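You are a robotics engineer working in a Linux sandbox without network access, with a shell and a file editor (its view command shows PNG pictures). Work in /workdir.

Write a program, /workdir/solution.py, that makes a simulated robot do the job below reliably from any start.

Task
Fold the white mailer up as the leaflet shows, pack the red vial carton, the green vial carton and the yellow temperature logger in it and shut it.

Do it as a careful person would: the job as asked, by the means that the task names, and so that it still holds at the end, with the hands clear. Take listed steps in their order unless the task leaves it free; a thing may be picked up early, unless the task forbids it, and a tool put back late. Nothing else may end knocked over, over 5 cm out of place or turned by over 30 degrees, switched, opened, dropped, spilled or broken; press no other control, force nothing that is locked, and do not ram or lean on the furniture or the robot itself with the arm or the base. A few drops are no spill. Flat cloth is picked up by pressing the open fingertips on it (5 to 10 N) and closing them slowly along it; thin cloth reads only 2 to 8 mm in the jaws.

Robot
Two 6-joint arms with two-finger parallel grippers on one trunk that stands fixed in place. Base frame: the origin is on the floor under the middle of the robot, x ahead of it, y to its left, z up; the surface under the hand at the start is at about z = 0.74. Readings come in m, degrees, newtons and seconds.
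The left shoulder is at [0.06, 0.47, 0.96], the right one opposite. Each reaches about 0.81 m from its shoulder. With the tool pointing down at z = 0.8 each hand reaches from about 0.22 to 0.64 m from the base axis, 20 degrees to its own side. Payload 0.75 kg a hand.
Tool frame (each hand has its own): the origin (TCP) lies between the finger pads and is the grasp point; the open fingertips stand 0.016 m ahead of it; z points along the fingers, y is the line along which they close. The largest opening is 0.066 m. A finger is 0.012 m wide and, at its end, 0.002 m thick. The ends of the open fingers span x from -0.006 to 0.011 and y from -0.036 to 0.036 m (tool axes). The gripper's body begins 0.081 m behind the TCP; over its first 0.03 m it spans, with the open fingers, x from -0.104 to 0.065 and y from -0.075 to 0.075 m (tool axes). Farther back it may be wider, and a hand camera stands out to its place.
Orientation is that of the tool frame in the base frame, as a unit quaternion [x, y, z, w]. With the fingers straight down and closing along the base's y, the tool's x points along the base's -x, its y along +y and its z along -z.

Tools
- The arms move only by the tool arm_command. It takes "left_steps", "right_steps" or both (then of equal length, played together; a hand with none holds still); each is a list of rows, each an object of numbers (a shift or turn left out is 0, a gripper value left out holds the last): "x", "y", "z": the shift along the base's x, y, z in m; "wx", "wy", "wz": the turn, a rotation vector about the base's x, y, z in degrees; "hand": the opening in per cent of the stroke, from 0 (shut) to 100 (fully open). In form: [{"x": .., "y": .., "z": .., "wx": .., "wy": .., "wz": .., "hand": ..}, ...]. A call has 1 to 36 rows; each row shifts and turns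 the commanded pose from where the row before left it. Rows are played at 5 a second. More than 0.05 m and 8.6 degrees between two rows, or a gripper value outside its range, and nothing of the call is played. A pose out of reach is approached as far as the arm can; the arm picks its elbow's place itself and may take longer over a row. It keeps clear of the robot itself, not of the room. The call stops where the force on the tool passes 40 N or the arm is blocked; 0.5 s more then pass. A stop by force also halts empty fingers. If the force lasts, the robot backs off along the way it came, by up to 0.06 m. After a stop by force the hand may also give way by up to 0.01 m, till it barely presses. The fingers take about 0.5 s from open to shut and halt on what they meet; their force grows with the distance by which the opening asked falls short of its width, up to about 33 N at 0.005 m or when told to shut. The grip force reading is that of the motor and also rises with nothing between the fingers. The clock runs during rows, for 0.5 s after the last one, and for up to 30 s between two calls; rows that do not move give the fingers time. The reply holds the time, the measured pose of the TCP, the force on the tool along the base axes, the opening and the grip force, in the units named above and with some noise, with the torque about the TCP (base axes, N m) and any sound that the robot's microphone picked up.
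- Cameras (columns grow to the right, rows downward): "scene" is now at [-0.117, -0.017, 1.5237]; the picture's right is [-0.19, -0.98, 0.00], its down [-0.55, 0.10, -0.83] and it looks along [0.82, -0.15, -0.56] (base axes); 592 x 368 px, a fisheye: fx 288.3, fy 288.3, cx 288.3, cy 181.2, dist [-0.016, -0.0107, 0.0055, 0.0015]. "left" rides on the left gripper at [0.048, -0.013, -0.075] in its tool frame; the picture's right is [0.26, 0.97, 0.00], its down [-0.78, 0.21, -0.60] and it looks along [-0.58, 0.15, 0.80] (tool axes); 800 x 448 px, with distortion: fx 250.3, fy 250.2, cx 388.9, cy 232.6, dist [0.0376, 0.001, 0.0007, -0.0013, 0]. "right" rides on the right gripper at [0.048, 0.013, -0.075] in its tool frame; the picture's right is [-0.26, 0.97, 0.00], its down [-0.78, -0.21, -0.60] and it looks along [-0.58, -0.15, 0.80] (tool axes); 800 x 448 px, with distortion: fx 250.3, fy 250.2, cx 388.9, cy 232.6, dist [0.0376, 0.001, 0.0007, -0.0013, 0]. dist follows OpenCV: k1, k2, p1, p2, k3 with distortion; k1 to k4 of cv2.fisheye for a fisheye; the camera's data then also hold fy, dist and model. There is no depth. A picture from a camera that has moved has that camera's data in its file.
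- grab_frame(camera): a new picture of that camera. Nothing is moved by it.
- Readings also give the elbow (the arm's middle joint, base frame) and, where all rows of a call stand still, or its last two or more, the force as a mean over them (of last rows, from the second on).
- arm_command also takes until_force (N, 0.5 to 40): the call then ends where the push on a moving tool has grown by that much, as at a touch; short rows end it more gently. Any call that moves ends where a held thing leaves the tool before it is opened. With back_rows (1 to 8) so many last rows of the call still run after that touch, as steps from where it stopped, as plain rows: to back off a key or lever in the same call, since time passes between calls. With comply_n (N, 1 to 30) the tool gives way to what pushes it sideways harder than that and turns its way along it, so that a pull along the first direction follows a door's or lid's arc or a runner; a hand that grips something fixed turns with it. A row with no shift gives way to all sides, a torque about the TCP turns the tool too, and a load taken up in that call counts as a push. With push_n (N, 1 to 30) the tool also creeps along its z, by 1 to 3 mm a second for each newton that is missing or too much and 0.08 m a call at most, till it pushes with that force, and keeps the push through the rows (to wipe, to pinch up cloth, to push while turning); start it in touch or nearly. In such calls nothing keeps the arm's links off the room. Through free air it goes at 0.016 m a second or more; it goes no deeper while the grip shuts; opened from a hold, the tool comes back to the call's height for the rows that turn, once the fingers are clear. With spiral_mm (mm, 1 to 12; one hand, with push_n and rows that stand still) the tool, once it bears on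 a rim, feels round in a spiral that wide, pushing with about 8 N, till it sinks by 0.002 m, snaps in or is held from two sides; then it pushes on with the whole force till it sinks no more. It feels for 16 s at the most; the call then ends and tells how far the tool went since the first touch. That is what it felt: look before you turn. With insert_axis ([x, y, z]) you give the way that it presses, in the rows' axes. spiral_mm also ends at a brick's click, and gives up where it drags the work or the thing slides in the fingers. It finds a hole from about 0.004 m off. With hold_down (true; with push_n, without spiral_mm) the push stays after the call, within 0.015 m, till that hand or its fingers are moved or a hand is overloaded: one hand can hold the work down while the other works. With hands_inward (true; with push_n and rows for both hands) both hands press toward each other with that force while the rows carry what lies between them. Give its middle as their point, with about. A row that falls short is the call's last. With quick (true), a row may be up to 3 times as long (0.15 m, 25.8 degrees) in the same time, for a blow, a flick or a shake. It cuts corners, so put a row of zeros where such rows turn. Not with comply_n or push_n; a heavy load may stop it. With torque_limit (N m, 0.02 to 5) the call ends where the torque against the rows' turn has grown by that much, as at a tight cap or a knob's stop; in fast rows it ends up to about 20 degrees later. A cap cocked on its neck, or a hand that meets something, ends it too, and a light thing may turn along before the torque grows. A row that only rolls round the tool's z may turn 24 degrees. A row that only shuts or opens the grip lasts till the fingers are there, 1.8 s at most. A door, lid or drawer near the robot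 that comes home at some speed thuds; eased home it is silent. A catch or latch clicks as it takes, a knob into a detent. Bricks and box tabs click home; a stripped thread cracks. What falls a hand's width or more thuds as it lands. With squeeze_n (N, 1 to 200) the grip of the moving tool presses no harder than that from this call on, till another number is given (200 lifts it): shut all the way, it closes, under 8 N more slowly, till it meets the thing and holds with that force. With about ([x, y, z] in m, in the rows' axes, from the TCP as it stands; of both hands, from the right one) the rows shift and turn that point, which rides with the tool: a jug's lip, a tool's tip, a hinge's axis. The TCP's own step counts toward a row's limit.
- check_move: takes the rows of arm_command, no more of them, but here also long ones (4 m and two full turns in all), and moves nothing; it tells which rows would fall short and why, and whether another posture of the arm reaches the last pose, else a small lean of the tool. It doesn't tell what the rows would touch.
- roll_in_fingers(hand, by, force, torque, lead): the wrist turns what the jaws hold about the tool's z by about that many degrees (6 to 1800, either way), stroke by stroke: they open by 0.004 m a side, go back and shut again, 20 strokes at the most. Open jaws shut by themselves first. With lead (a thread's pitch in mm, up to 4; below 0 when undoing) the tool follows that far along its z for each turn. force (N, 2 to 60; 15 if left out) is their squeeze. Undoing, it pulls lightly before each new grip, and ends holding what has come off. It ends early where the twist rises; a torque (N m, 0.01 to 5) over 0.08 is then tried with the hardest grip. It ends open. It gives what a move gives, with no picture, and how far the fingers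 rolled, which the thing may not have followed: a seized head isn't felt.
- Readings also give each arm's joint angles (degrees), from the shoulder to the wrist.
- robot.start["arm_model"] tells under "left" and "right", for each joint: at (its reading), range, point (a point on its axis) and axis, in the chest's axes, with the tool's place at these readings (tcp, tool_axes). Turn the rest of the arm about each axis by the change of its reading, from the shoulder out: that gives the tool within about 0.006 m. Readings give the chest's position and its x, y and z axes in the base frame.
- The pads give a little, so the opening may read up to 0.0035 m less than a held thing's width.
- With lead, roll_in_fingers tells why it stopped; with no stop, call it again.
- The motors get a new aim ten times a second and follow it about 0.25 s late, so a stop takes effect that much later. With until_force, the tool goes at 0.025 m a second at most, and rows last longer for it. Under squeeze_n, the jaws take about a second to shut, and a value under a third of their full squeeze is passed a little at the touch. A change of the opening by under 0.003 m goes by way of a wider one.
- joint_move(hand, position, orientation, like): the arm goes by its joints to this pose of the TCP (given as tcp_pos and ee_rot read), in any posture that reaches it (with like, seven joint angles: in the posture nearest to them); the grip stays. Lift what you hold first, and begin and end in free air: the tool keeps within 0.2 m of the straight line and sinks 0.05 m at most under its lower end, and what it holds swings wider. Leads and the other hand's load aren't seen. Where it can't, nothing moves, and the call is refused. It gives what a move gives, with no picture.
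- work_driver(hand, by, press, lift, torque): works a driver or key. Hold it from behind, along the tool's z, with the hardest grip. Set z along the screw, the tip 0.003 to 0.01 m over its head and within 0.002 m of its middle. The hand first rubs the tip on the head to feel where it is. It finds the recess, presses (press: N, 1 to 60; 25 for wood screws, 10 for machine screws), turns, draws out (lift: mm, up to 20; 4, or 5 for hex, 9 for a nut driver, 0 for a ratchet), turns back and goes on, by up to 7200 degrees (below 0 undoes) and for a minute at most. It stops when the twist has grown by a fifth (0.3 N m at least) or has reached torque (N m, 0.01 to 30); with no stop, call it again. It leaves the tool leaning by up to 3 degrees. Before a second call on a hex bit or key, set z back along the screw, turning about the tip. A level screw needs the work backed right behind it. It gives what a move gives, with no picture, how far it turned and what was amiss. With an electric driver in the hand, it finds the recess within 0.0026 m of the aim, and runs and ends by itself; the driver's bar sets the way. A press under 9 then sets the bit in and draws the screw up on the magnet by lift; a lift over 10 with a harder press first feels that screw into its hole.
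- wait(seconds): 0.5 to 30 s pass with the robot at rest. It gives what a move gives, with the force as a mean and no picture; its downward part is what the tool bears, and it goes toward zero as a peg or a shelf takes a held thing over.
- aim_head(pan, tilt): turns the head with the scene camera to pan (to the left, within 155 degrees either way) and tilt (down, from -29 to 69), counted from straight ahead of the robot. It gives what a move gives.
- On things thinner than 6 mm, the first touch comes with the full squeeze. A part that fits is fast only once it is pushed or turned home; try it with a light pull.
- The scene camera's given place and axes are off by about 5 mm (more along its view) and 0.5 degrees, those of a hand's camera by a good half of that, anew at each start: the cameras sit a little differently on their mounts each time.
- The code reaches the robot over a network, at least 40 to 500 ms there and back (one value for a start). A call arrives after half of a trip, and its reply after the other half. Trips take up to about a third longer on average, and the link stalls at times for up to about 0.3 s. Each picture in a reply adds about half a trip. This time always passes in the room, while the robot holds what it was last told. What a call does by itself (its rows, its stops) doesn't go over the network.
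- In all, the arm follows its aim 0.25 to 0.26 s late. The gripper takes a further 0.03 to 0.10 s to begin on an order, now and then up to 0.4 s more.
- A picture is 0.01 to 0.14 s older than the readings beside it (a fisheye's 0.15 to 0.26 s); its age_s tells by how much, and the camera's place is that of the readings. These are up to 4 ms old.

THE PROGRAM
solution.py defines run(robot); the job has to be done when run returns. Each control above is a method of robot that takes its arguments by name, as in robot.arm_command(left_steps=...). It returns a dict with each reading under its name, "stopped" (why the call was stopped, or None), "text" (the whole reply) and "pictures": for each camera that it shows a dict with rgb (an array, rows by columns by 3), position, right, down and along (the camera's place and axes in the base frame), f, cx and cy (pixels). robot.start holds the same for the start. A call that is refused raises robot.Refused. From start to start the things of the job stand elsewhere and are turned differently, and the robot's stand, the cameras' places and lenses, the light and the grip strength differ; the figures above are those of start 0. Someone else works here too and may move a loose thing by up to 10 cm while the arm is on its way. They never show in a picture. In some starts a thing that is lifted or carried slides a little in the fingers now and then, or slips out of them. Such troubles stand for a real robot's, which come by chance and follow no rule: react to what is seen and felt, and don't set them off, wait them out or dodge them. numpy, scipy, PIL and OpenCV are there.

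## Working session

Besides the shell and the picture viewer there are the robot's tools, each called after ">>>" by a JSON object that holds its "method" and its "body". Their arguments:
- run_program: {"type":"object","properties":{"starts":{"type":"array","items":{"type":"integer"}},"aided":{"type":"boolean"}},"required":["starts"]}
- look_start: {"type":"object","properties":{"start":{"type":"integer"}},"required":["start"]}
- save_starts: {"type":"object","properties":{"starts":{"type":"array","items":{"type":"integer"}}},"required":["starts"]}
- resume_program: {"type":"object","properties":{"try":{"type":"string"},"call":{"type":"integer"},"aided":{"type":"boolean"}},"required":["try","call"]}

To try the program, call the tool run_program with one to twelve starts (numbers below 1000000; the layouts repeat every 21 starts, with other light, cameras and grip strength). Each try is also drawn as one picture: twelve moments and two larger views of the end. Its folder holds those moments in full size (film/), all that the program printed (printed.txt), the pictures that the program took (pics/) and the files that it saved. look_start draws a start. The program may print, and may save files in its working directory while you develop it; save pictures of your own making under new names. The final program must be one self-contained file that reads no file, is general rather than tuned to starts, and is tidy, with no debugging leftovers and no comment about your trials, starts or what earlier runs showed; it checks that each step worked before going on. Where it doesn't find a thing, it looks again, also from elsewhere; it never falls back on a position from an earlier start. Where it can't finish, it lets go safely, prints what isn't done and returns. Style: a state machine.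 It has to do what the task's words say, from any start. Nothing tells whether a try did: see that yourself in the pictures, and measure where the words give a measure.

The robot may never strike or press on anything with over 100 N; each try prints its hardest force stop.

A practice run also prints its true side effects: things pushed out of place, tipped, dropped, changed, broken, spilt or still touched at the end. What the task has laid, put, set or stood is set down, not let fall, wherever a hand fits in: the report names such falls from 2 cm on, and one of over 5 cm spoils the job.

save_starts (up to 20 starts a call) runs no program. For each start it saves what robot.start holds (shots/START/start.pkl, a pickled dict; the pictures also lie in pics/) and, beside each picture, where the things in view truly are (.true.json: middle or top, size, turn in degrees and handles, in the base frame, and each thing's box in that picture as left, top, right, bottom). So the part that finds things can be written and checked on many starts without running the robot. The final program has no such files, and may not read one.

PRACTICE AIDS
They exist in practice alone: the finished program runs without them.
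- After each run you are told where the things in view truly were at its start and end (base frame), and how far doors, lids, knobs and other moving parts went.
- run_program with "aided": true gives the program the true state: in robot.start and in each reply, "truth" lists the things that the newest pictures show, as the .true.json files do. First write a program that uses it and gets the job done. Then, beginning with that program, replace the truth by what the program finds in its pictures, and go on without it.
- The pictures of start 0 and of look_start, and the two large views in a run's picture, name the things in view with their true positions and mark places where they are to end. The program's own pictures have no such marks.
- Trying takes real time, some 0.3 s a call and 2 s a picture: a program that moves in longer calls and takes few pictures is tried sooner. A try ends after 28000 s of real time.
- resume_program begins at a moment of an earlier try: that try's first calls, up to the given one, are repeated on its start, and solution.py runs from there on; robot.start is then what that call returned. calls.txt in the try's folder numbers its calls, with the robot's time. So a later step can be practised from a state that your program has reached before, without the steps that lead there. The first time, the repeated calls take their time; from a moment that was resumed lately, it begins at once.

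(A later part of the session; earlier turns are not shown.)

```bash
cd /workdir; cat dev/steps.py
```

```text
# ---------------------------------------------------------------- looking and checking

WORK_Y = -0.04      # the mailer is folded this far to the left of the robot's middle


def locate(rig, *hands, loose=()):
    """Finds the mailer's pose and angles anew, from the head and from these hands."""
    views = [rig.look(hand) for hand in (None, *hands)]
    for item in rig.items:
        if not item.packed:
            notice(rig, item, views[0])
    track(rig, views, loose)
    return views[0]


def inspect(rig, *loose):
    """Looks the mailer over with all cameras but that of a hand which holds it."""
    free = [hand for hand in rig.hands.values() if hand is not rig.holder]
    for hand in free:
        rig.watch(hand)
    return locate(rig, *free, loose=loose)


def confirm(rig, *hands):
    """Makes sure that the mailer is still about where the hands were sent."""
    before = rig.box
    locate(rig, *hands)
    if gap(before, rig.box)[0] > 0.015 or gap(before, rig.box)[1] > 8:
        raise Trouble('the mailer has moved')


def expect(rig, name, low, high):
    if not low <= rig.angles[name] <= high:
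        raise Trouble(f'the {name} panel stands at {rig.angles[name]:.0f} degrees')


def seek(rig, item):
    """Looks for a thing from the head, then with both hands from several places."""
    if item.pose is not None or notice(rig, item, rig.look()):
        return
    for x, y in ((0.3, 0.3), (0.5, 0.3), (0.3, 0.1)):
        for hand in rig.hands.values():
            rig.travel(hand, [pose((x, WORK_Y + hand.sign * y, 0.97), (0.15, 0, -1), (0, 1, 0), (1, 0, 0))], STROKE)
            if notice(rig, item, rig.look(hand)) or notice(rig, item, rig.look()):
                return
            rig.watch(hand)
    raise Trouble(f'the {item.name} is not in sight')


def release(rig):
    if rig.holder:
        leave_inside(rig, rig.holder)
        rig.holder = None
        inspect(rig)


def take_hold(rig, hand, v, width):
    """Has this hand, and no other, stand inside the mailer."""
    release(rig)
    stand_inside(rig, hand, v, width)
    rig.holder = hand
    rig.watch(rig.other(hand))
    confirm(rig, rig.other(hand))


def bring(rig, x, y, yaw, slack=1.0):
    """Slides the mailer to where the next step suits the arms."""
    goal = on_table(x, y, yaw)
    for _ in range(4):
        if gap(rig.box, goal)[0] < 0.012 * slack and gap(rig.box, goal)[1] < 4 * slack:
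            return
        release(rig)
        holds = {}
        for hand in rig.hands.values():
            holds[hand], opening = sliding_hold(rig, hand)
            rig.travel(hand, [holds[hand](rig.box, 50), holds[hand](rig.box, 3), holds[hand](goal, 3)], opening)
        confirm(rig, rig.left, rig.right)
        slide(rig, goal, holds)
        inspect(rig)
        slack = max(slack, 1)
    raise Trouble('the mailer does not slide to its place')


def in_the_way(points):
    """Whether any of these points lies where the hands come low while they fold."""
    x, y = points[:, 0], np.abs(points[:, 1] - WORK_Y)
    return (((0.235 < x) & (x < 0.555) & (y < 0.325)) | ((0.3 < x) & (x < 0.48) & (y < 0.39))).any()


def clear_table(rig):
    """Sets aside what lies in the way."""
    for item in rig.items:
        seek(rig, item)
    for item in rig.items:
        if in_the_way(item.points()):
            release(rig)
            hand = rig.left if item.pose[1, 3] > WORK_Y else rig.right
            others = cKDTree(np.vstack([other.points() for other in rig.items if other is not item]))
            spots = [on_table(x, WORK_Y + hand.sign * y, 0) for x, y in ((0.53, 0.355), (0.53, 0.42), (0.42, 0.42), (0.32, 0.42))]
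            room = lambda spot: others.query(apply(spot, [mm(u, v, 15) for u in (-30, 0, 30) for v in (-30, 0, 30)]))[0].min()
            spot = max(spots, key=lambda spot: min(room(spot), 0.015) - 0.01 * gap(spot, item.pose)[0])
            carry(rig, hand, item, [shift(0, 0, 0.04) @ spot, spot])
            inspect(rig)


# ---------------------------------------------------------------- the states of the job

def find_mailer(rig):
    """The flat blank's rough place, with the head's picture that shows it."""
    for pan, tilt in ((0, 48), (15, 55), (-15, 55), (0, 38)):
        rig.take(rig.robot.aim_head(pan=pan, tilt=tilt))
        scene = rig.look()
        box = find_blank(scene)
        if box is not None:
            return box, scene
    raise Trouble('the mailer is not in sight')


def survey(rig):
    """Finds the blank and the leaflet, and calibrates the arms and the cameras on the blank."""
    hands, rig.box, rig.head = list(rig.hands.values()), None, np.eye(4)
    for hand in hands:
        hand.error, hand.mount = 0 * hand.error, hand.mount_read
        rig.jump(hand, hand.joints_for(aim((0.33, hand.sign * 0.36, 1.02), -UP, (0, 1, 0)), hand.q)[0])
    rig.grip({hand: STROKE for hand in hands})
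    box, scene = find_mailer(rig)
    rough, seen, misfit = box, [], np.inf
    for hand in hands:
        s, c = hand.sign, np.maximum(box[:3, 3], (0.3, -1, 0))
        for p, lean, roll in (((20, 100, 150), (-0.35, 0.35), 0), ((0, 100, 100), (0, 0.35), 70), ((0, 60, 80), (0, 0.8), 0)):
            place = aim(c + mm(*p) * (1, s, 1), (lean[0], -s * lean[1], -1), (0, 1, 0)) @ turn(UP, s * roll)
            rig.move({hand: place}, speed=0.2, spin=38)
            view = rig.look(hand)
            if hand.mount is hand.mount_read:
                hand.mount_read = inv(hand.tcp) @ view.reported
                hand.mount = fit_mount(view, hand.mount_read, hand.width)[0]
                view.pose = hand.camera(view.q)
            fit = sight_blank(view, box)
            if fit:
                seen.append((view, *fit))
                box, misfit = calibrate(hands, seen, box)
        rig.move({hand: aim(c + (0, s * 0.22, 0.14), (0, -s * 0.5, -1), (0, 1, 0))}, speed=0.2)
    if len(seen) < 5 or misfit > 2 or gap(rough, box)[0] > 0.03:
        raise Trouble('the views of the mailer do not agree')
    rig.box = on_table(*box[:2, 3], yaw_of(box))
    camera = fit_camera(scene, inv(rig.box) @ scene.reported, BLANK_EDGES, scene.pale, (6, 4, 3, 2, 2),
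                        (0.007, np.radians(0.7)), 10)[0]
    rig.head = rig.box @ camera @ inv(scene.reported)
    scene.pose = rig.head @ scene.reported
    rig.board = find_board(scene, rig.box)
    for item in rig.items:
        notice(rig, item, scene)


def raise_wall(rig, wall):
    hand, helper = rig.left, rig.right
    ear = f'{hand.side} {wall} ear'
    if wall == 'back':
        bring(rig, min(0.33, rig.board - 0.288), WORK_Y, -10)
    else:
        bring(rig, 0.357, WORK_Y, -6, 2)
    clear_table(rig)
    if rig.angles[wall] < 84:
        if rig.angles[wall] < 30:
            hold_wall(rig, wall, helper)
            confirm(rig, hand)
            for _ in range(3):
                if rig.angles[ear] < 16:
                    rub_ear(rig, wall, hand)
                    rig.angles[ear] = 20
                    locate(rig, hand, loose=[ear])
            expect(rig, ear, 14, 60)
        pinch_ear(rig, wall, hand)
        if rig.angles[wall] < 30:
            let_go(rig, helper, mm(0, helper.sign * 60, 40))
        lay_wall_over(rig, wall, hand, helper)
        locate(rig, helper, loose=[wall])
        expect(rig, wall, 130, 170)
        press_wall(rig, wall, helper, hand)
        inspect(rig, wall)
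    expect(rig, wall, 84, 110)


def lid_back(rig):
    hand, helper = rig.left, rig.right
    bring(rig, 0.357, WORK_Y, -6)
    if rig.angles['lid'] > -33:
        hold(rig, helper, (-40, hand.sign * 30), (0.15, hand.sign * 0.1, -1), (1, 0, 0), 0, 14)
        confirm(rig, hand)
        bend_lid_back(rig, hand)
        let_go(rig, helper, mm(-10, 0, 90))
        inspect(rig, 'lid')
    expect(rig, 'lid', -65, -33)


def fold_ears(rig, hand):
    ears = {wall: f'{hand.side} {wall} ear' for wall in ('front', 'back')}
    if min(rig.angles[ear] for ear in ears.values()) < 80:
        bring(rig, 0.388, WORK_Y, -3, 1 if hand is rig.left else 2)
        clear_table(rig)
        take_hold(rig, rig.other(hand), 25 if hand is rig.left else 38, 0.051)
    for wall, ear in ears.items():
        if rig.angles[ear] < 80:
            fold_ear(rig, wall, hand)
            inspect(rig, ear)
        expect(rig, ear, 80, 110)


def lock_side(rig, hand):
    flap = [f'{hand.side} {name}' for name in ('outer', 'top', 'inner')]
    height = lambda: apply(folded(flap[2], rig.angles), mm(0, hand.sign * 224, 0))[2]
    if hand.side not in rig.locked:
        if rig.angles[flap[0]] < 20:
            fold_ears(rig, hand)
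            bring(rig, 0.388, WORK_Y, -3, 2.5)
            clear_table(rig)
        take_hold(rig, rig.other(hand), 25 if rig.locked else 38, 0.04)
        for _ in range(5):
            if height() < 0.011:
                rub_side(rig, hand)
                locate(rig, hand, loose=flap)
        if height() < 0.011:
            raise Trouble(f'the {hand.side} side flap does not come off the table')
        if rig.angles[flap[0]] < 24:
            lift_side(rig, hand)
            locate(rig, hand, loose=flap)
            expect(rig, flap[0], 20, 70)
        roll_side(rig, hand)
        inspect(rig, *flap)
        expect(rig, flap[0], 84, 96)
        rig.locked.append(hand.side)


def set_sides(rig):
    """Presses both side walls home, on the way to where the lid is worked."""
    bring(rig, 0.365, 0.015, 0, 0)


def crease_lid(rig, hand):
    wing = hand.side + ' wing'
    if rig.angles['tuck'] < 45 or rig.angles[wing] < 84:
        bring(rig, 0.365, 0.015, 0, 2)
        release(rig)
        rig.holder = rig.other(hand)
        hold(rig, rig.holder, (-10, rig.holder.sign * 5), (0, hand.sign * 0.25, -1), (1, 0, 0), 0.022, 12)
        confirm(rig, hand)
    if rig.angles['tuck'] < 45:
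        fold_tuck(rig, hand)
        inspect(rig, 'tuck', 'lid')
        expect(rig, 'tuck', 45, 80)
    if rig.angles[wing] < 84:
        fold_wing(rig, hand)
        inspect(rig, wing, 'lid')
        expect(rig, wing, 84, 115)


def pack(rig, count):
    """Lays the first so many things across the floor: the logger in the middle, a carton on each side of it."""
    release(rig)
    bring(rig, 0.365, 0.015, 0, 2)
    scene, middle = inspect(rig), 0
    for item, side in list(zip(rig.items, (0, -1, 1)))[:count]:
        low, high = sorted((middle + side * 30, side * 64)) if side else (-13, 13) if item.packed else (-5, 5)
        found = place_across(rig, item, scene)
        if found is None or not low < found < high:
            item.packed, v = False, np.clip(middle + side * 43, -46, 46)
            notice(rig, item, scene)
            seek(rig, item)
            hand = rig.left if item.pose[1, 3] > rig.box[1, 3] else rig.right
            way = [(-15, hand.sign * 210, 85), (-15, v, 85), (0, v, 85), (0, v, 4)][2 * in_mailer(rig, item.pose[:3, 3]):]
            carry(rig, hand, item, [rig.box @ frame(mm(*p)) for p in way], (0,))
            scene = inspect(rig)
            found = place_across(rig, item, scene)
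            if found is None or not low < found < high:
                raise Trouble(f'the {item.name} is not in its place')
        item.packed, middle = True, middle if side else found


def shut(rig):
    hand, helper = rig.right, rig.left
    if rig.angles['lid'] < 84:
        bring(rig, 0.365, 0.015, 0, 2)
        if rig.angles['lid'] < 10:
            hold_ridge(rig, helper)
            confirm(rig, hand)
            catch_tuck(rig, hand)
            leave_ridge(rig, helper)
        else:
            catch_tuck(rig, hand)
        rig.watch(helper)
        locate(rig, helper, loose=('lid', 'tuck'))
        expect(rig, 'lid', 10, 70)
        expect(rig, 'tuck', 80, 128)
        back_up(rig, helper)
        seat_lid(rig, hand)
        let_go(rig, helper, mm(15, helper.sign * 30, 60))
        inspect(rig, 'lid', 'tuck')
    expect(rig, 'lid', 84, 100)


def back_off(rig):
    """Lets go safely: puts back what is carried, and draws both hands out the way they point."""
    for hand in rig.hands.values():
        hand.stopped()
        hand.lead = LEAD.mean(0)
        rig.command(hand, hand.chain.fk(hand.q + hand.lead), hand.q)
    if rig.load and rig.load[0].width > 0.01:
        hand, _, (above, grasp) = rig.load
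        height = (above - hand.tip)[2, 3] if gap(hand.tip, grasp)[0] > 0.02 else None
        rig.move({hand: [grasp] if height is None else [shift(0, 0, height) @ hand.tip, above, grasp]}, speed=0.08)
        set_free(rig)
    rig.load = rig.holder = None
    for hand in rig.hands.values():
        if hand.tip[2, 3] < TABLE + 0.17:
            inside = rig.box is not None and in_mailer(rig, hand.tip[:3, 3]) and hand.opening > 0.033 and hand.tip[2, 3] < TABLE + 0.012
            rig.grip({hand: 0.03 if inside else max(hand.opening, min(STROKE, hand.width + 0.014))}, squeeze_n=200)
            out = shift(0, 0, 0.003) @ hand.aimed @ shift(0, 0, -0.07)
            rig.move({hand: out}, speed=0.06)
            rig.move({hand: shift(0, 0, 0.03) @ out})


def recover(rig):
    """Lets go, and finds out anew how everything stands."""
    back_off(rig)
    if rig.box is not None:
        inspect(rig, *free_creases(rig))
        rig.locked = [side for side in rig.locked if rig.angles[side + ' outer'] > 80]


def states(rig):
    left, right = rig.left, rig.right
    return [('survey', survey), ('back wall', raise_wall, 'back'), ('lid back', lid_back),
            ('front wall', raise_wall, 'front'), ('left ears', fold_ears, left), ('right ears', fold_ears, right),
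            ('right side', lock_side, right), ('left side', lock_side, left), ('set sides', set_sides),
            ('right wing', crease_lid, right), ('left wing', crease_lid, left), ('logger', pack, 1),
            ('green carton', pack, 2), ('red carton', pack, 3), ('shut', shut)]


def work(rig, index=0, troubled=False):
    table, failures = states(rig), Counter()
    while index < len(table):
        name, step, *arguments = table[index]
        enter(rig, name, troubled)
        try:
            if troubled:
                recover(rig)
            step(rig, *arguments)
            index, troubled = index + 1, False
        except (Trouble, rig.robot.Refused) as trouble:
            print(f'{name}: {trouble}')
            failures[name], troubled = failures[name] + 1, True
            if failures[name] > 4:
                back_off(rig)
                print('not done:', ', '.join(state[0] for state in table[index:]))
                return


def enter(rig, name, troubled):
    pass


def run(robot):
    work(Rig(robot))
```

```bash
cd /workdir; cat dev/moves.py
```

```text
# ---------------------------------------------------------------- holding and sliding the mailer
# Lengths that pass through mm(), and those in the tables of keys, are millimetres in the mailer's frame.

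def lower(rig, hand, p, along, closing, width, z):
    """Brings both fingertips down over a point of the card, to a height."""
    at = lambda z: rig.box @ pose(mm(*p, z), along, closing, UP)
    rig.travel(hand, [at(40) @ shift(0, 0, -0.05), at(40), at(5)], width)
    rig.move({hand: [at(40), at(z)]}, speed=0.08, settle=1)
    return at(5)


def hold(rig, hand, p, along, closing=None, width=0.03, force=10):
    """Holds the card down at a point with both fingertips."""
    down = lower(rig, hand, p, along, cross(along, UP) if closing is None else closing, width, 5.5)
    rig.move({hand: down}, speed=0.001, push={hand: -force * UP})


def let_go(rig, hand, away):
    """Stops pressing and draws the hand off."""
    rig.move({hand: hand.aimed})
    lifted = shift(0, 0, 0.008) @ hand.aimed
    rig.move({hand: [lifted, frame(rig.box[:3, :3] @ away) @ lifted]}, speed=0.1)


def stand_inside(rig, hand, v, width):
    """Holds the floor down, with the backs of the fingers as stops for the front and back walls."""
    down = lower(rig, hand, (0, hand.sign * v), (0, -hand.sign * 0.25, -1), (1, 0, 0), 0.03, 10)
    rig.grip({hand: 0.051})
    if width < 0.048:
        rig.grip({hand: width})
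    rig.move({hand: down}, speed=0.007, push={hand: -13 * UP})


def leave_inside(rig, hand):
    rig.move({hand: shift(0, 0, 0.002) @ hand.aimed})
    if hand.opening > 0.033:
        rig.grip({hand: 0.03})
    let_go(rig, hand, mm(0, hand.sign * 25, 110))


def on_ridge(box, s, z):
    """Both fingers laid across the top of a side wall."""
    return box @ pose(mm(-22, s * 76, z + 65), (0, -s * 0.92, -0.39), (1, 0, 0), -UP)


def sliding_hold(rig, hand):
    """Where a hand presses to slide the mailer: its pose for a pose of the mailer and a height, and its opening."""
    if hand.side in rig.locked:
        return lambda box, z: on_ridge(box, hand.sign, z), 0.025
    spot = mm(-25, hand.sign * 146)
    if rig.angles['back'] < 30:
        spot = apply(inv(rig.box), (max(rig.box[0, 3], 0.27), rig.box[1, 3] + 0.085 * hand.sign, TABLE))[:2]
    return lambda box, z: pose(apply(box, np.r_[spot, z / 1000]), (-0.1, -0.7 * hand.sign, -1), (0, 1, 0)), 0


def slide(rig, goal, holds):
    """Presses both hands, which hover over their holds, on the card and slides the mailer to a goal."""
    start = rig.box
    rig.move({h: at(start, 5) for h, at in holds.items()}, speed=0.07, settle=1)
    rig.move({h: at(start, 4) for h, at in holds.items()}, speed=0.003, push={h: -7 * UP for h in holds})
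    push = {h: 2.5 * unit((at(goal, 0) - at(start, 0))[:3, 3] + 1e-6) - 7 * UP for h, at in holds.items()}
    rig.move({h: at(goal, 4) for h, at in holds.items()}, speed=0.04, push=push)
    rig.box = goal
    rig.move({h: shift(0, 0, 0.003) @ h.tip for h in holds})
    rig.move({h: at(goal, 50) for h, at in holds.items()}, speed=0.1)


# ---------------------------------------------------------------- lifting a flat flap

class Rub:
    """One pad rubbing up the edge of a flat flap, which friction takes along."""

    def __init__(self, rig, hand, u, v, length):
        self.rig, self.hand, self.length = rig, hand, length
        self.hinge, self.out = mm(u, hand.sign * v, 0.6), np.array([0, hand.sign, 0.0])

    def ray(self, degrees):
        return np.cos(np.radians(degrees)) * self.out + np.sin(np.radians(degrees)) * UP

    def at(self, degrees, beyond):
        p = self.hinge + (self.length + beyond) / 1000 * self.ray(degrees)
        return self.rig.box @ pose(p, -0.15 * self.out - UP, UP - self.out, (-1, 0, 0), STROKE)

    def load(self, degrees, lift):
        return self.rig.box[:3, :3] @ (lift * min(1, degrees / 10) * self.ray(degrees + 90) - 7 * self.ray(degrees))

    def come(self):
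        self.rig.travel(self.hand, [shift(0, 0, 0.09) @ self.at(0, 20), self.at(0, 0), self.at(50, 0)], STROKE)

    def stroke(self, steps):
        rig, hand = self.rig, self.hand
        rig.move({hand: shift(0, 0, 0.012) @ self.at(0, 8)})
        rig.move({hand: self.at(0, 6)}, speed=0.04, settle=2)
        rig.follow(hand, steps)
        rig.move({hand: self.at(25, 15)}, speed=0.07)


def rub_ear(rig, wall, hand):
    """Lifts an ear of the front or back wall off the table, far enough for a finger to get under it."""
    rub, down = Rub(rig, hand, FACING[wall] * 84, 90, 49), -1.5 * UP
    at, load = rub.at, lambda degrees: rub.load(degrees, 1.5)
    rub.come()
    for _ in range(2):
        rub.stroke([(at(0, 2), down), (at(0, -2), down), (at(0, -2), load(0) / 2 + down), (at(0, -2), load(0)),
                    (at(22, -3.5), load(22)), (at(45, -5), load(45)), (at(55, -10), load(45) / 2), (at(55, -10), 0 * UP)])
    rig.move({hand: shift(0, 0, 0.09) @ at(0, 20)})


def rub_side(rig, hand):
    """Lifts a side flap off the table, turning it about its innermost crease."""
    rub, down = Rub(rig, hand, 0, 93.2, 131), -2 * UP
    at, load = rub.at, lambda degrees: rub.load(degrees, 2)
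    rub.come()
    rub.stroke([(at(0, 4), down), (at(0, -1), down), (at(0, -1), load(0) / 2 + down), (at(0, -1), load(0) + down / 2)]
               + [(at(45 * t, -1 - 2 * t), load(45 * t) * (1 - t * t / 2)) for t in (0.2, 0.45, 0.72, 1)]
               + [(at(45, -3), 0 * UP)])


# ---------------------------------------------------------------- the front and back walls

def hold_wall(rig, wall, hand):
    hold(rig, hand, (FACING[wall] * 82, hand.sign * 35), (-0.2, -hand.sign * 0.3, -1))


def ear_grip(box, wall, s, degrees):
    """Fingertips on an ear, next to its crease, with the wall at an angle."""
    panel, along = folded(wall, {wall: degrees}), unit((0, -s * 0.72, -0.69))
    normal = unit(cross(panel[:3, 0], along))
    p = apply(panel, mm(FACING[wall] * 103, s * 90, 1.5)) + 0.009 * cross(panel[:3, 0], normal)
    return box @ aim(p, along, normal)


def pinch(rig, hand, what):
    """Shuts the jaws on card."""
    rig.grip({hand: 0})
    if not 0.001 < hand.width < 0.006:
        raise Trouble(f'the {hand.side} hand did not get hold of the {what}')


def pinch_ear(rig, wall, hand):
    """Shuts the jaws on a wall's ear; while the wall lies flat, one finger first slips under the raised ear."""
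    s, f = hand.sign, FACING[wall]

    def under(v, z, width, u=88):
        p = mm(f * u, s * v, z) + width / 2 * unit((0, -s * 0.69, 0.72))
        return rig.box @ frame(p, ear_grip(np.eye(4), wall, s, 0)[:3, :3])

    arc = [ear_grip(rig.box, wall, s, a) for a in np.linspace(rig.angles[wall], 160, 17)]
    if rig.angles[wall] < 30:
        entry = [under(190, 80, STROKE), under(158, 12, STROKE), under(150, 5, STROKE)]
        rig.travel(hand, entry + arc + [arc[15] @ shift(0, 0, -0.1)], STROKE)
        rig.move({hand: entry[1:]}, speed=0.08, settle=1)
        rig.move({hand: [under(130, 5, STROKE), under(120, 12, STROKE)]}, speed=0.04)
        rig.move({hand: under(104, 4, 0.028, 103)}, speed=0.02, opening={hand: 0.028})
        rig.move({hand: arc[0]}, speed=0.008, opening={hand: 0.006})
    else:
        rig.travel(hand, [arc[0] @ shift(0, 0, -0.08)] + arc + [arc[15] @ shift(0, 0, -0.1)], 0.055)
        rig.move({hand: arc[0]}, speed=0.05, settle=1)
    pinch(rig, hand, wall + ' ear')


def lay_wall_over(rig, wall, hand, helper):
    """Turns a wall over toward the floor by its pinched ear, while the helper holds a side flap."""
    hold(rig, helper, (FACING[wall] * -10, helper.sign * 150), (-0.3, hand.sign * 0.55, -0.78))
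    rig.follow(hand, [(ear_grip(rig.box, wall, hand.sign, a), -UP * np.interp(a, (60, 120, 170), (0, 4, 12)))
                      for a in range(6, 151, 6) if a > rig.angles[wall]])
    rig.angles.update({wall: 147, f'{hand.side} {wall} ear': -38, f'{helper.side} {wall} ear': -27})
    let_go(rig, helper, mm(0, helper.sign * 20, 90))


def press_wall(rig, wall, hand, holder):
    """Takes over a wall that the holder has laid over, presses it toward the floor and lets it rise."""
    s, f = hand.sign, FACING[wall]

    def on(degrees, off=0):
        p = apply(folded(wall, {wall: degrees}), mm(f * 108, s * 15, -off))
        return rig.box @ pose(p, (-0.3 * (wall == 'back'), -s * 0.15, -1), (0, 1, 0), (-f, 0, 0))

    away = frame(rig.box[:3, :3] @ mm(f * 45, 0, 20)) @ on(100)
    rig.travel(hand, [shift(0, 0, 0.06) @ on(142), on(142), on(165), on(100), away], 0.02)
    rig.move({hand: on(142, 5)}, speed=0.06)
    rig.follow(hand, [(on(144), -4 * UP), (on(148), -10 * UP)])
    rig.move({holder: holder.tip})
    rig.grip({holder: 0.02})
    rig.move({holder: holder.aimed @ shift(0, 0, -0.1)})
    for a, force in ((153, 14), (157, 17), (160, 19)):
        rig.follow(hand, [(on(a), -force * UP)] * 2)
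    rig.follow(hand, [(on(a), -max(0, a - 135) / 3 * UP) for a in range(155, 99, -8)])
    rig.move({hand: away}, speed=0.06)
    if wall == 'back':
        rig.move({hand: frame(rig.box[:3, :3] @ mm(10, s * 170, 30)) @ away})
    rig.angles.update({wall: 95, f'left {wall} ear': -38, f'right {wall} ear': -38})


def bend_lid_back(rig, hand):
    """Bends the upright lid back, out of the way, by one of its wings."""
    def grip(lid):
        panel, along = folded('lid', {'back': 94, 'lid': lid}), unit((0, -hand.sign * 0.9, -0.43))
        normal = unit(cross(panel[:3, 0], along))
        p = apply(panel, mm(170, hand.sign * 82, 1.5)) + 0.008 * cross(panel[:3, 0], normal)
        return rig.box @ aim(p, along, normal)

    arc, back = [grip(lid) for lid in np.linspace(rig.angles['lid'], -100, 21)], shift(0, 0, -0.085)
    rig.travel(hand, [arc[0] @ back] + arc + [grip(-50) @ back], 0.04)
    rig.move({hand: arc[0]}, speed=0.06, settle=1)
    pinch(rig, hand, 'wing')
    rig.move({hand: arc[1:]}, speed=0.05)
    rig.move({hand: [grip(lid) for lid in range(-95, -49, 5)]}, speed=0.06)
    rig.grip({hand: 0.04})
    rig.move({hand: grip(-50) @ back})
    rig.angles.update({'back': 89, 'lid': -45, hand.side + ' wing': 8})


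# ---------------------------------------------------------------- ears and wings
# One finger stays outside the parent panel while the other goes round the crease and lays the flap flat on it.

def wrap_key(panel, s, u, along, v, inner, outer, force=0):
    """A key for jaws that reach along a panel from its side, their pads so far inside and outside of it."""
    f = np.sign(u)
    tip = panel @ pose(mm(u, s * v, 1.5 + (inner + outer) / 2), (-f * along, -s, 0), UP, camera=(-f, 0, 0))
    return tip, (inner - outer) / 1000, -s * force * panel[:3, 1]


# distance from the crease of the wall, then v, inner pad, outer pad and push
EAR = [(110, 190, -52, -52), (50, 160, -52, -52), (28, 112, -52, -52), (28, 124, -20, -20), (28, 126, 12, -12),
       (28, 111, 34, -12), (28, 88, 40, -10, 3), (28, 74, 38, -8, 6), (28, 67, 29, -6, 6), (28, 68, 14, -5, 2),
       (28, 70, 0, 0), (28, 70, 0, 0), (28, 73, 26, 0), (25, 80, 40, 2), (25, 82, 43, 4), (25, 100, 40, 0),
       (90, 160, 37, -10)]
# turn of the lid, then as above
WING = [(0, 190, -30, -30), (0, 150, -20, -20), (0, 122, -14, -14), (12, 122, 4, -14), (22, 114, 24, -14),
        (22, 100, 36, -14), (15, 80, 42, -10, 3), (5, 66, 40, -8, 6), (0, 57, 30, -6, 6), (0, 56, 14, -5, 2),
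        (0, 58, 0, 0), (0, 58, 0, 0), (0, 62, 26, 0), (0, 72, 44, -2), (0, 78, 50, -2), (0, 100, 50, -4),
        (0, 160, 45, -12)]


def wrap(rig, hand, keys):
    rig.travel(hand, [key[0] for key in keys], 0)
    rig.stroke(hand, keys[1:3], speed=0.08)
    rig.stroke(hand, keys[3:12])
    rig.stroke(hand, keys[12:], speed=0.07)


def fold_ear(rig, wall, hand):
    panel = rig.box @ folded(wall, {wall: np.clip(rig.angles[wall], 87, 93)})
    wrap(rig, hand, [wrap_key(panel, hand.sign, FACING[wall] * (54 + h), 0.49, *key) for h, *key in EAR])
    rig.angles.update({wall: 90, f'{hand.side} {wall} ear': 91})


def fold_wing(rig, hand):
    lid = lambda more: rig.box @ folded('lid', {'back': 90, 'lid': rig.angles['lid'] + more})
    wrap(rig, hand, [wrap_key(lid(more), hand.sign, 175, 0.32, *key) for more, *key in WING])
    rig.angles[hand.side + ' wing'] = 91


def fold_tuck(rig, hand):
    """Pinches the tuck flap from its side and creases it, no more than leaves it spring enough to hold the lid."""
    def grip(tuck):
        panel = folded('tuck', {'back': 90, 'lid': rig.angles['lid'], 'tuck': tuck})
        return rig.box @ panel @ pose(mm(244, hand.sign * 58, 1.5), (-0.3, -hand.sign, 0), UP, (-1, 0, 0))

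    arc, back = [grip(a) for a in np.linspace(rig.angles['tuck'], 125, 14)], shift(0, 0, -0.05)
    rig.travel(hand, [arc[0] @ back] + arc + [grip(58) @ back], 0.03)
    rig.move({hand: arc[0]}, speed=0.06, settle=1)
    pinch(rig, hand, 'tuck flap')
    rig.move({hand: arc[1:]}, speed=0.05)
    rig.move({hand: [grip(a) for a in np.linspace(115, 58, 7)]}, speed=0.06)
    rig.grip({hand: 0.03})
    rig.move({hand: grip(58) @ back})
    rig.angles['tuck'] = 56


# ---------------------------------------------------------------- the side walls

def side_key(box, s, v, z, lean, width):
    """A key with the outer fingertip at (v, z), the hand leaning outward."""
    c, n = np.cos(np.radians(lean)), np.sin(np.radians(lean))
    return box @ pose(mm(0, s * v, z), (0, -s * n, -c), (0, -s * c, n), span=width / 1000), width / 1000, 0 * UP


def roll_key(box, s, angle, r, lean):
    """A key with the outer fingertip at the side wall and the inner one on the rolled part, r from its crease."""
    half, a, b = np.radians([angle / 2, angle, lean])
    v = 93.2 - 6.8 * np.sin(half) - r * np.sin(a) + 2.5 * np.cos(a)
    z = 64.6 + 6.8 * np.cos(half) + r * np.cos(a) + 2.5 * np.sin(a)
    width = (95.5 - v) / np.cos(b)
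    return side_key(box, s, 95.5, z - width * np.sin(b), lean, width)


LIFT = [(262, 70, 56, 66), (240, 8, 59, 66), (180, 7, 59, 66), (176, 20, 59, 66), (162, 42, 57, 66), (140, 60, 54, 66),
        (116, 70, 50, 66), (150, 58, 52, 66), (215, 62, 52, 66), (240, 70, 52, 0)]
SWEEP = [(230, 24, 50, 0), (180, 28, 50, 0), (158, 55, 50, 0), (128, 75, 45, 0), (97, 82, 42, 0)]
ROLL = [(30, 12, 42), (60, 17, 42), (90, 23, 38), (120, 32, 27), (145, 40, 14)]
SQUEEZE = [(98, 26, -4, 32), (98, 17, -4, 24), (97.5, 18, -4, 12), (92, 18, -4, 0)]


def side_keys(rig, hand):
    lift, sweep, squeeze = ([side_key(rig.box, hand.sign, *key) for key in keys] for keys in (LIFT, SWEEP, SQUEEZE))
    return lift, sweep, [roll_key(rig.box, hand.sign, *key) for key in ROLL], squeeze


def lift_side(rig, hand):
    """Slips a finger under a side flap that stands off the table and creases the outer wall."""
    lift, sweep, roll, squeeze = side_keys(rig, hand)
    rig.travel(hand, [key[0] for key in lift + sweep + roll + squeeze], STROKE)
    rig.move({hand: lift[1][0]}, settle=1)
    rig.stroke(hand, lift[2:7], speed=0.05)
    rig.stroke(hand, lift[7:], speed=0.08)
    rig.angles[hand.side + ' outer'] = 32


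def roll_side(rig, hand):
    """Stands the outer wall up, rolls the inner wall over the ears and draws its tabs into the floor."""
    lift, sweep, roll, squeeze = side_keys(rig, hand)
    rig.travel(hand, [key[0] for key in lift[-1:] + sweep + roll + squeeze], 0)
    rig.stroke(hand, sweep, speed=0.06)
    for _ in range(2):
        rig.heard = ''
        rig.stroke(hand, roll[:-1])
        rig.stroke(hand, roll[-1:] + squeeze[:2])
        rig.stroke(hand, squeeze[2:])
        rig.grip({hand: 0})
        rig.grip({hand: 0}, squeeze_n=12)
        for z, force in ((15, 5), (13, 8), (12, 10)):
            rig.follow(hand, [(side_key(rig.box, hand.sign, 92, z, -4, 0)[0], -force * UP)] * 2)
            if 'click' in rig.heard:
                break
        rig.move({hand: shift(0, 0, 0.004) @ hand.tip})
        rig.grip({hand: 0.024}, squeeze_n=200)
        if 'click' in rig.heard:
            break
        roll = roll[2:]
        rig.stroke(hand, squeeze[:1] + roll[::-1], speed=0.06)
    rig.move({hand: side_key(rig.box, hand.sign, 102, 100, 0, 24)[0]})
    rig.angles.update({f'{hand.side} {name}': a for name, a in (('outer', 90), ('top', 81), ('inner', 98))})


# ---------------------------------------------------------------- shutting the lid

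def hold_ridge(rig, hand):
    """Presses on the top of a side wall, where the fingers also stop the lid's wing."""
    at = lambda z: on_ridge(rig.box, hand.sign, z)
    rig.travel(hand, [at(30) @ shift(0, 0, -0.05), at(30), at(5)], 0.025)
    rig.move({hand: [at(20), at(6)]}, speed=0.08, settle=2)
    rig.move({hand: at(4)}, speed=0.004, push={hand: -8 * UP})


def leave_ridge(rig, hand):
    rig.move({hand: hand.aimed})
    rig.move({hand: shift(0, 0, 0.003) @ hand.aimed})
    rig.move({hand: frame(rig.box[:3, :3] @ mm(-5, hand.sign * 60, 20)) @ hand.aimed})


def back_up(rig, hand):
    """Lays the back of a finger against the back wall, as a stop."""
    along = (-0.45, -hand.sign * 0.75, -0.48)
    at = lambda u, z: rig.box @ pose(mm(u, hand.sign * 24, z), along, cross(along, UP), -UP)
    rig.travel(hand, [at(85, 80), at(68, 42), at(58, 42)], 0)
    rig.move({hand: at(68, 42)}, speed=0.08, settle=2)
    rig.move({hand: at(60, 42)}, speed=0.02)


def lid_key(box, s, lid, tuck, d, a, off, lean):
    """A key with the front fingertip on the tuck flap and the rear one off the lid's top, d and a from their crease."""
    along = unit((lean, -s * 0.825, -0.565))
    panels = [folded(name, {'back': 90, 'lid': lid, 'tuck': tuck}) for name in ('tuck', 'lid')]
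    tips = contacts = np.array([apply(panels[0], mm(221.5 + d, -s * 10, 0)), apply(panels[1], mm(221.5 - a, 0, -off))])
    across = np.zeros(3)
    for _ in range(4):
        tips = contacts - [0.0053 * abs(across @ panel[:3, 2]) * panel[:3, 2] for panel in panels]
        tips[1, 1] -= (tips[1] - tips[0]) @ along / along[1]
        across = cross(unit(tips[1] - tips[0]), along)
    width = np.linalg.norm(tips[1] - tips[0])
    return box @ pose(tips[0], along, tips[1] - tips[0], (0, s, 0), span=width), width, 0 * UP


RAISE = [(-45, 52, 27, -26, 25, -0.05), (-40, 72, 26, -18, 27, -0.05), (-25, 77, 25, -8, 24, -0.05),
         (-10, 79, 25, 8, 18, -0.05), (5, 80, 25, 20, 10, -0.05), (18, 80, 26, 26, 5, -0.05)]
CATCH = [(24, 82, 31, 28, 5, -0.05), (24, 92, 35, 30, 6, 0), (22, 105, 35, 30, 4, 0), (18, 116, 34, 30, 0, 0)]
ENTER = [(30, 117, 34, 30, 0, 0.05), (42, 118, 34, 31, 0, 0.15), (54, 119, 33, 32, 0, 0.25), (66, 119, 32, 33, 0, 0.3)]
SEAT = [(69, 102, 22, 33, 0, 0.3), (76, 60, 20, 33, 0, 0.2), (84, 30, 24, 30, 0, 0.15), (92, 15, 28, 28, 0, 0.1)]


def lid_keys(rig, hand, table):
    return [lid_key(rig.box, hand.sign, *key) for key in table]


def catch_tuck(rig, hand):
    """Presses on the tuck flap till the lid is up against the helper, then folds the flap in between the fingers."""
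    lid, tuck = rig.angles['lid'], rig.angles['tuck']
    if lid < 10:
        table = [(lid, tuck, 27, *RAISE[0][3:])] + [key for key in RAISE[1:] if key[0] > lid] + CATCH
    else:
        table = [(lid, tuck - 15, 30, 26, 10, 0)] + [(lid, *key[1:]) for key in CATCH]
    keys, first = lid_keys(rig, hand, table), lid_key(rig.box, hand.sign, *table[0])[0]
    rig.travel(hand, [shift(0.02 * (lid < 10), 0, 0.04) @ first] + [key[0] for key in keys + lid_keys(rig, hand, ENTER + SEAT)], keys[0][1])
    rig.move({hand: shift(0.012 * (lid < 10), 0, 0.004) @ first}, settle=1)
    rig.stroke(hand, keys[:-len(CATCH)])
    rig.stroke(hand, keys[-len(CATCH):])
    rig.angles.update(lid=max(lid, 26), tuck=108)


def seat_lid(rig, hand):
    """Swings the caught tuck flap in behind the front wall and presses the lid down."""
    rig.stroke(hand, lid_keys(rig, hand, [key for key in ENTER[:-1] if key[0] > rig.angles['lid'] - 5] + ENTER[-1:]))
    rig.stroke(hand, lid_keys(rig, hand, SEAT))
    rig.move({hand: shift(0, 0, 0.06) @ hand.aimed})
    rig.angles.update(lid=91, tuck=89)


# ---------------------------------------------------------------- the things to pack

def grip_on(place, item, end=0, roll=0):
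    """Fingertips across a thing that lies at a place, the camera toward one of its ends."""
    return (place @ turn(UP, end) @ shift(0, 0, max(0.005, item.size[2] - 0.013)) @ turn((1, 0, 0), roll)
            @ pose((0, 0, 0), (0.25, 0, -1), (0, 1, 0), camera=(1, 0, 0)))


def route_of(hand, item, way, ends):
    """The route of the fingertips that takes a thing along a way, leaning off the robot's base as far as needed."""
    height = way[0][2, 3] - TABLE
    for lean in (0, 12, 22, 30):
        options = []
        for end in (0, 180):
            grasp = grip_on(item.pose, item, end, -lean * np.sign((item.pose @ turn(UP, end))[0, 1]))
            for other in ends:
                route = [grasp @ shift(0, 0, -0.07), grasp, shift(0, 0, height) @ grasp]
                route += [grip_on(place, item, other) for place in way]
                try:
                    q = hand.posture_for(route)
                except Trouble:
                    continue
                centres, radii = hand.balls(hand.joints_for(grasp, q)[0])
                if (np.linalg.norm(centres - np.clip(centres, *DECK), axis=1) - radii).min() > 0.004:
                    options.append((gap(grasp, route[-1])[1] + 10 * np.abs(q - hand.q).sum(), len(options), route))
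        if options:
            return min(options)[2]
    raise Trouble(f'the {hand.side} hand cannot reach the {item.name}')


def pick_up(rig, hand, item, way, ends):
    """Grips a thing, after a last look at it from just above. Returns the route on which to carry it."""
    opening = item.size[1] + (0.012 if in_mailer(rig, item.pose[:3, 3]) else 0.02)
    for _ in range(4):
        rig.travel(hand, route_of(hand, item, way, ends), opening)
        before = item.pose
        if sight_item(rig, item, hand) and gap(before, item.pose)[0] < 0.02 and gap(before, item.pose)[1] < 25:
            break
    else:
        raise Trouble(f'the {item.name} is not seen clearly')
    _, grasp, *route = route_of(hand, item, way, ends)
    rig.move({hand: grasp @ shift(0, 0, -0.025)}, speed=0.08, settle=1)
    rig.move({hand: grasp}, speed=0.05, settle=1)
    if gap(hand.tip, grasp)[0] > 0.006:
        raise Trouble(f'the fingers do not get round the {item.name}')
    rig.grip({hand: 0}, squeeze_n=15)
    rig.load = hand, item, [route[0], grasp]
    check_load(rig)
    return route


def check_load(rig):
    hand, item, _ = rig.load
    if not -0.005 < hand.width - item.size[1] < 0.004:
        raise Trouble(f'the {item.name} is not held properly')


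def set_free(rig):
    """Opens the jaws just enough to leave the thing that they hold, and lifts them off it."""
    hand, rig.load = rig.load[0], None
    rig.grip({hand: min(STROKE, hand.width + 0.007)}, squeeze_n=200)
    rig.move({hand: shift(0, 0, 0.025) @ hand.aimed}, speed=0.05)
    rig.move({hand: [shift(0, 0, 0.05) @ hand.aimed, shift(0, 0, 0.05) @ hand.aimed @ shift(0, 0, -0.03)]})


def carry(rig, hand, item, way, ends=(0, 180)):
    """Takes a thing along a way and sets it down at its end."""
    *over, end = pick_up(rig, hand, item, way, ends)
    rig.move({hand: over}, settle=1)
    check_load(rig)
    rig.move({hand: shift(0, 0, 0.022) @ end}, speed=0.06, settle=2)
    rig.move({hand: end}, speed=0.03)
    check_load(rig)
    if (hand.tip - end)[2, 3] > 0.008:
        raise Trouble(f'the {item.name} meets something on its way down')
    set_free(rig)
    item.pose = way[-1]
```

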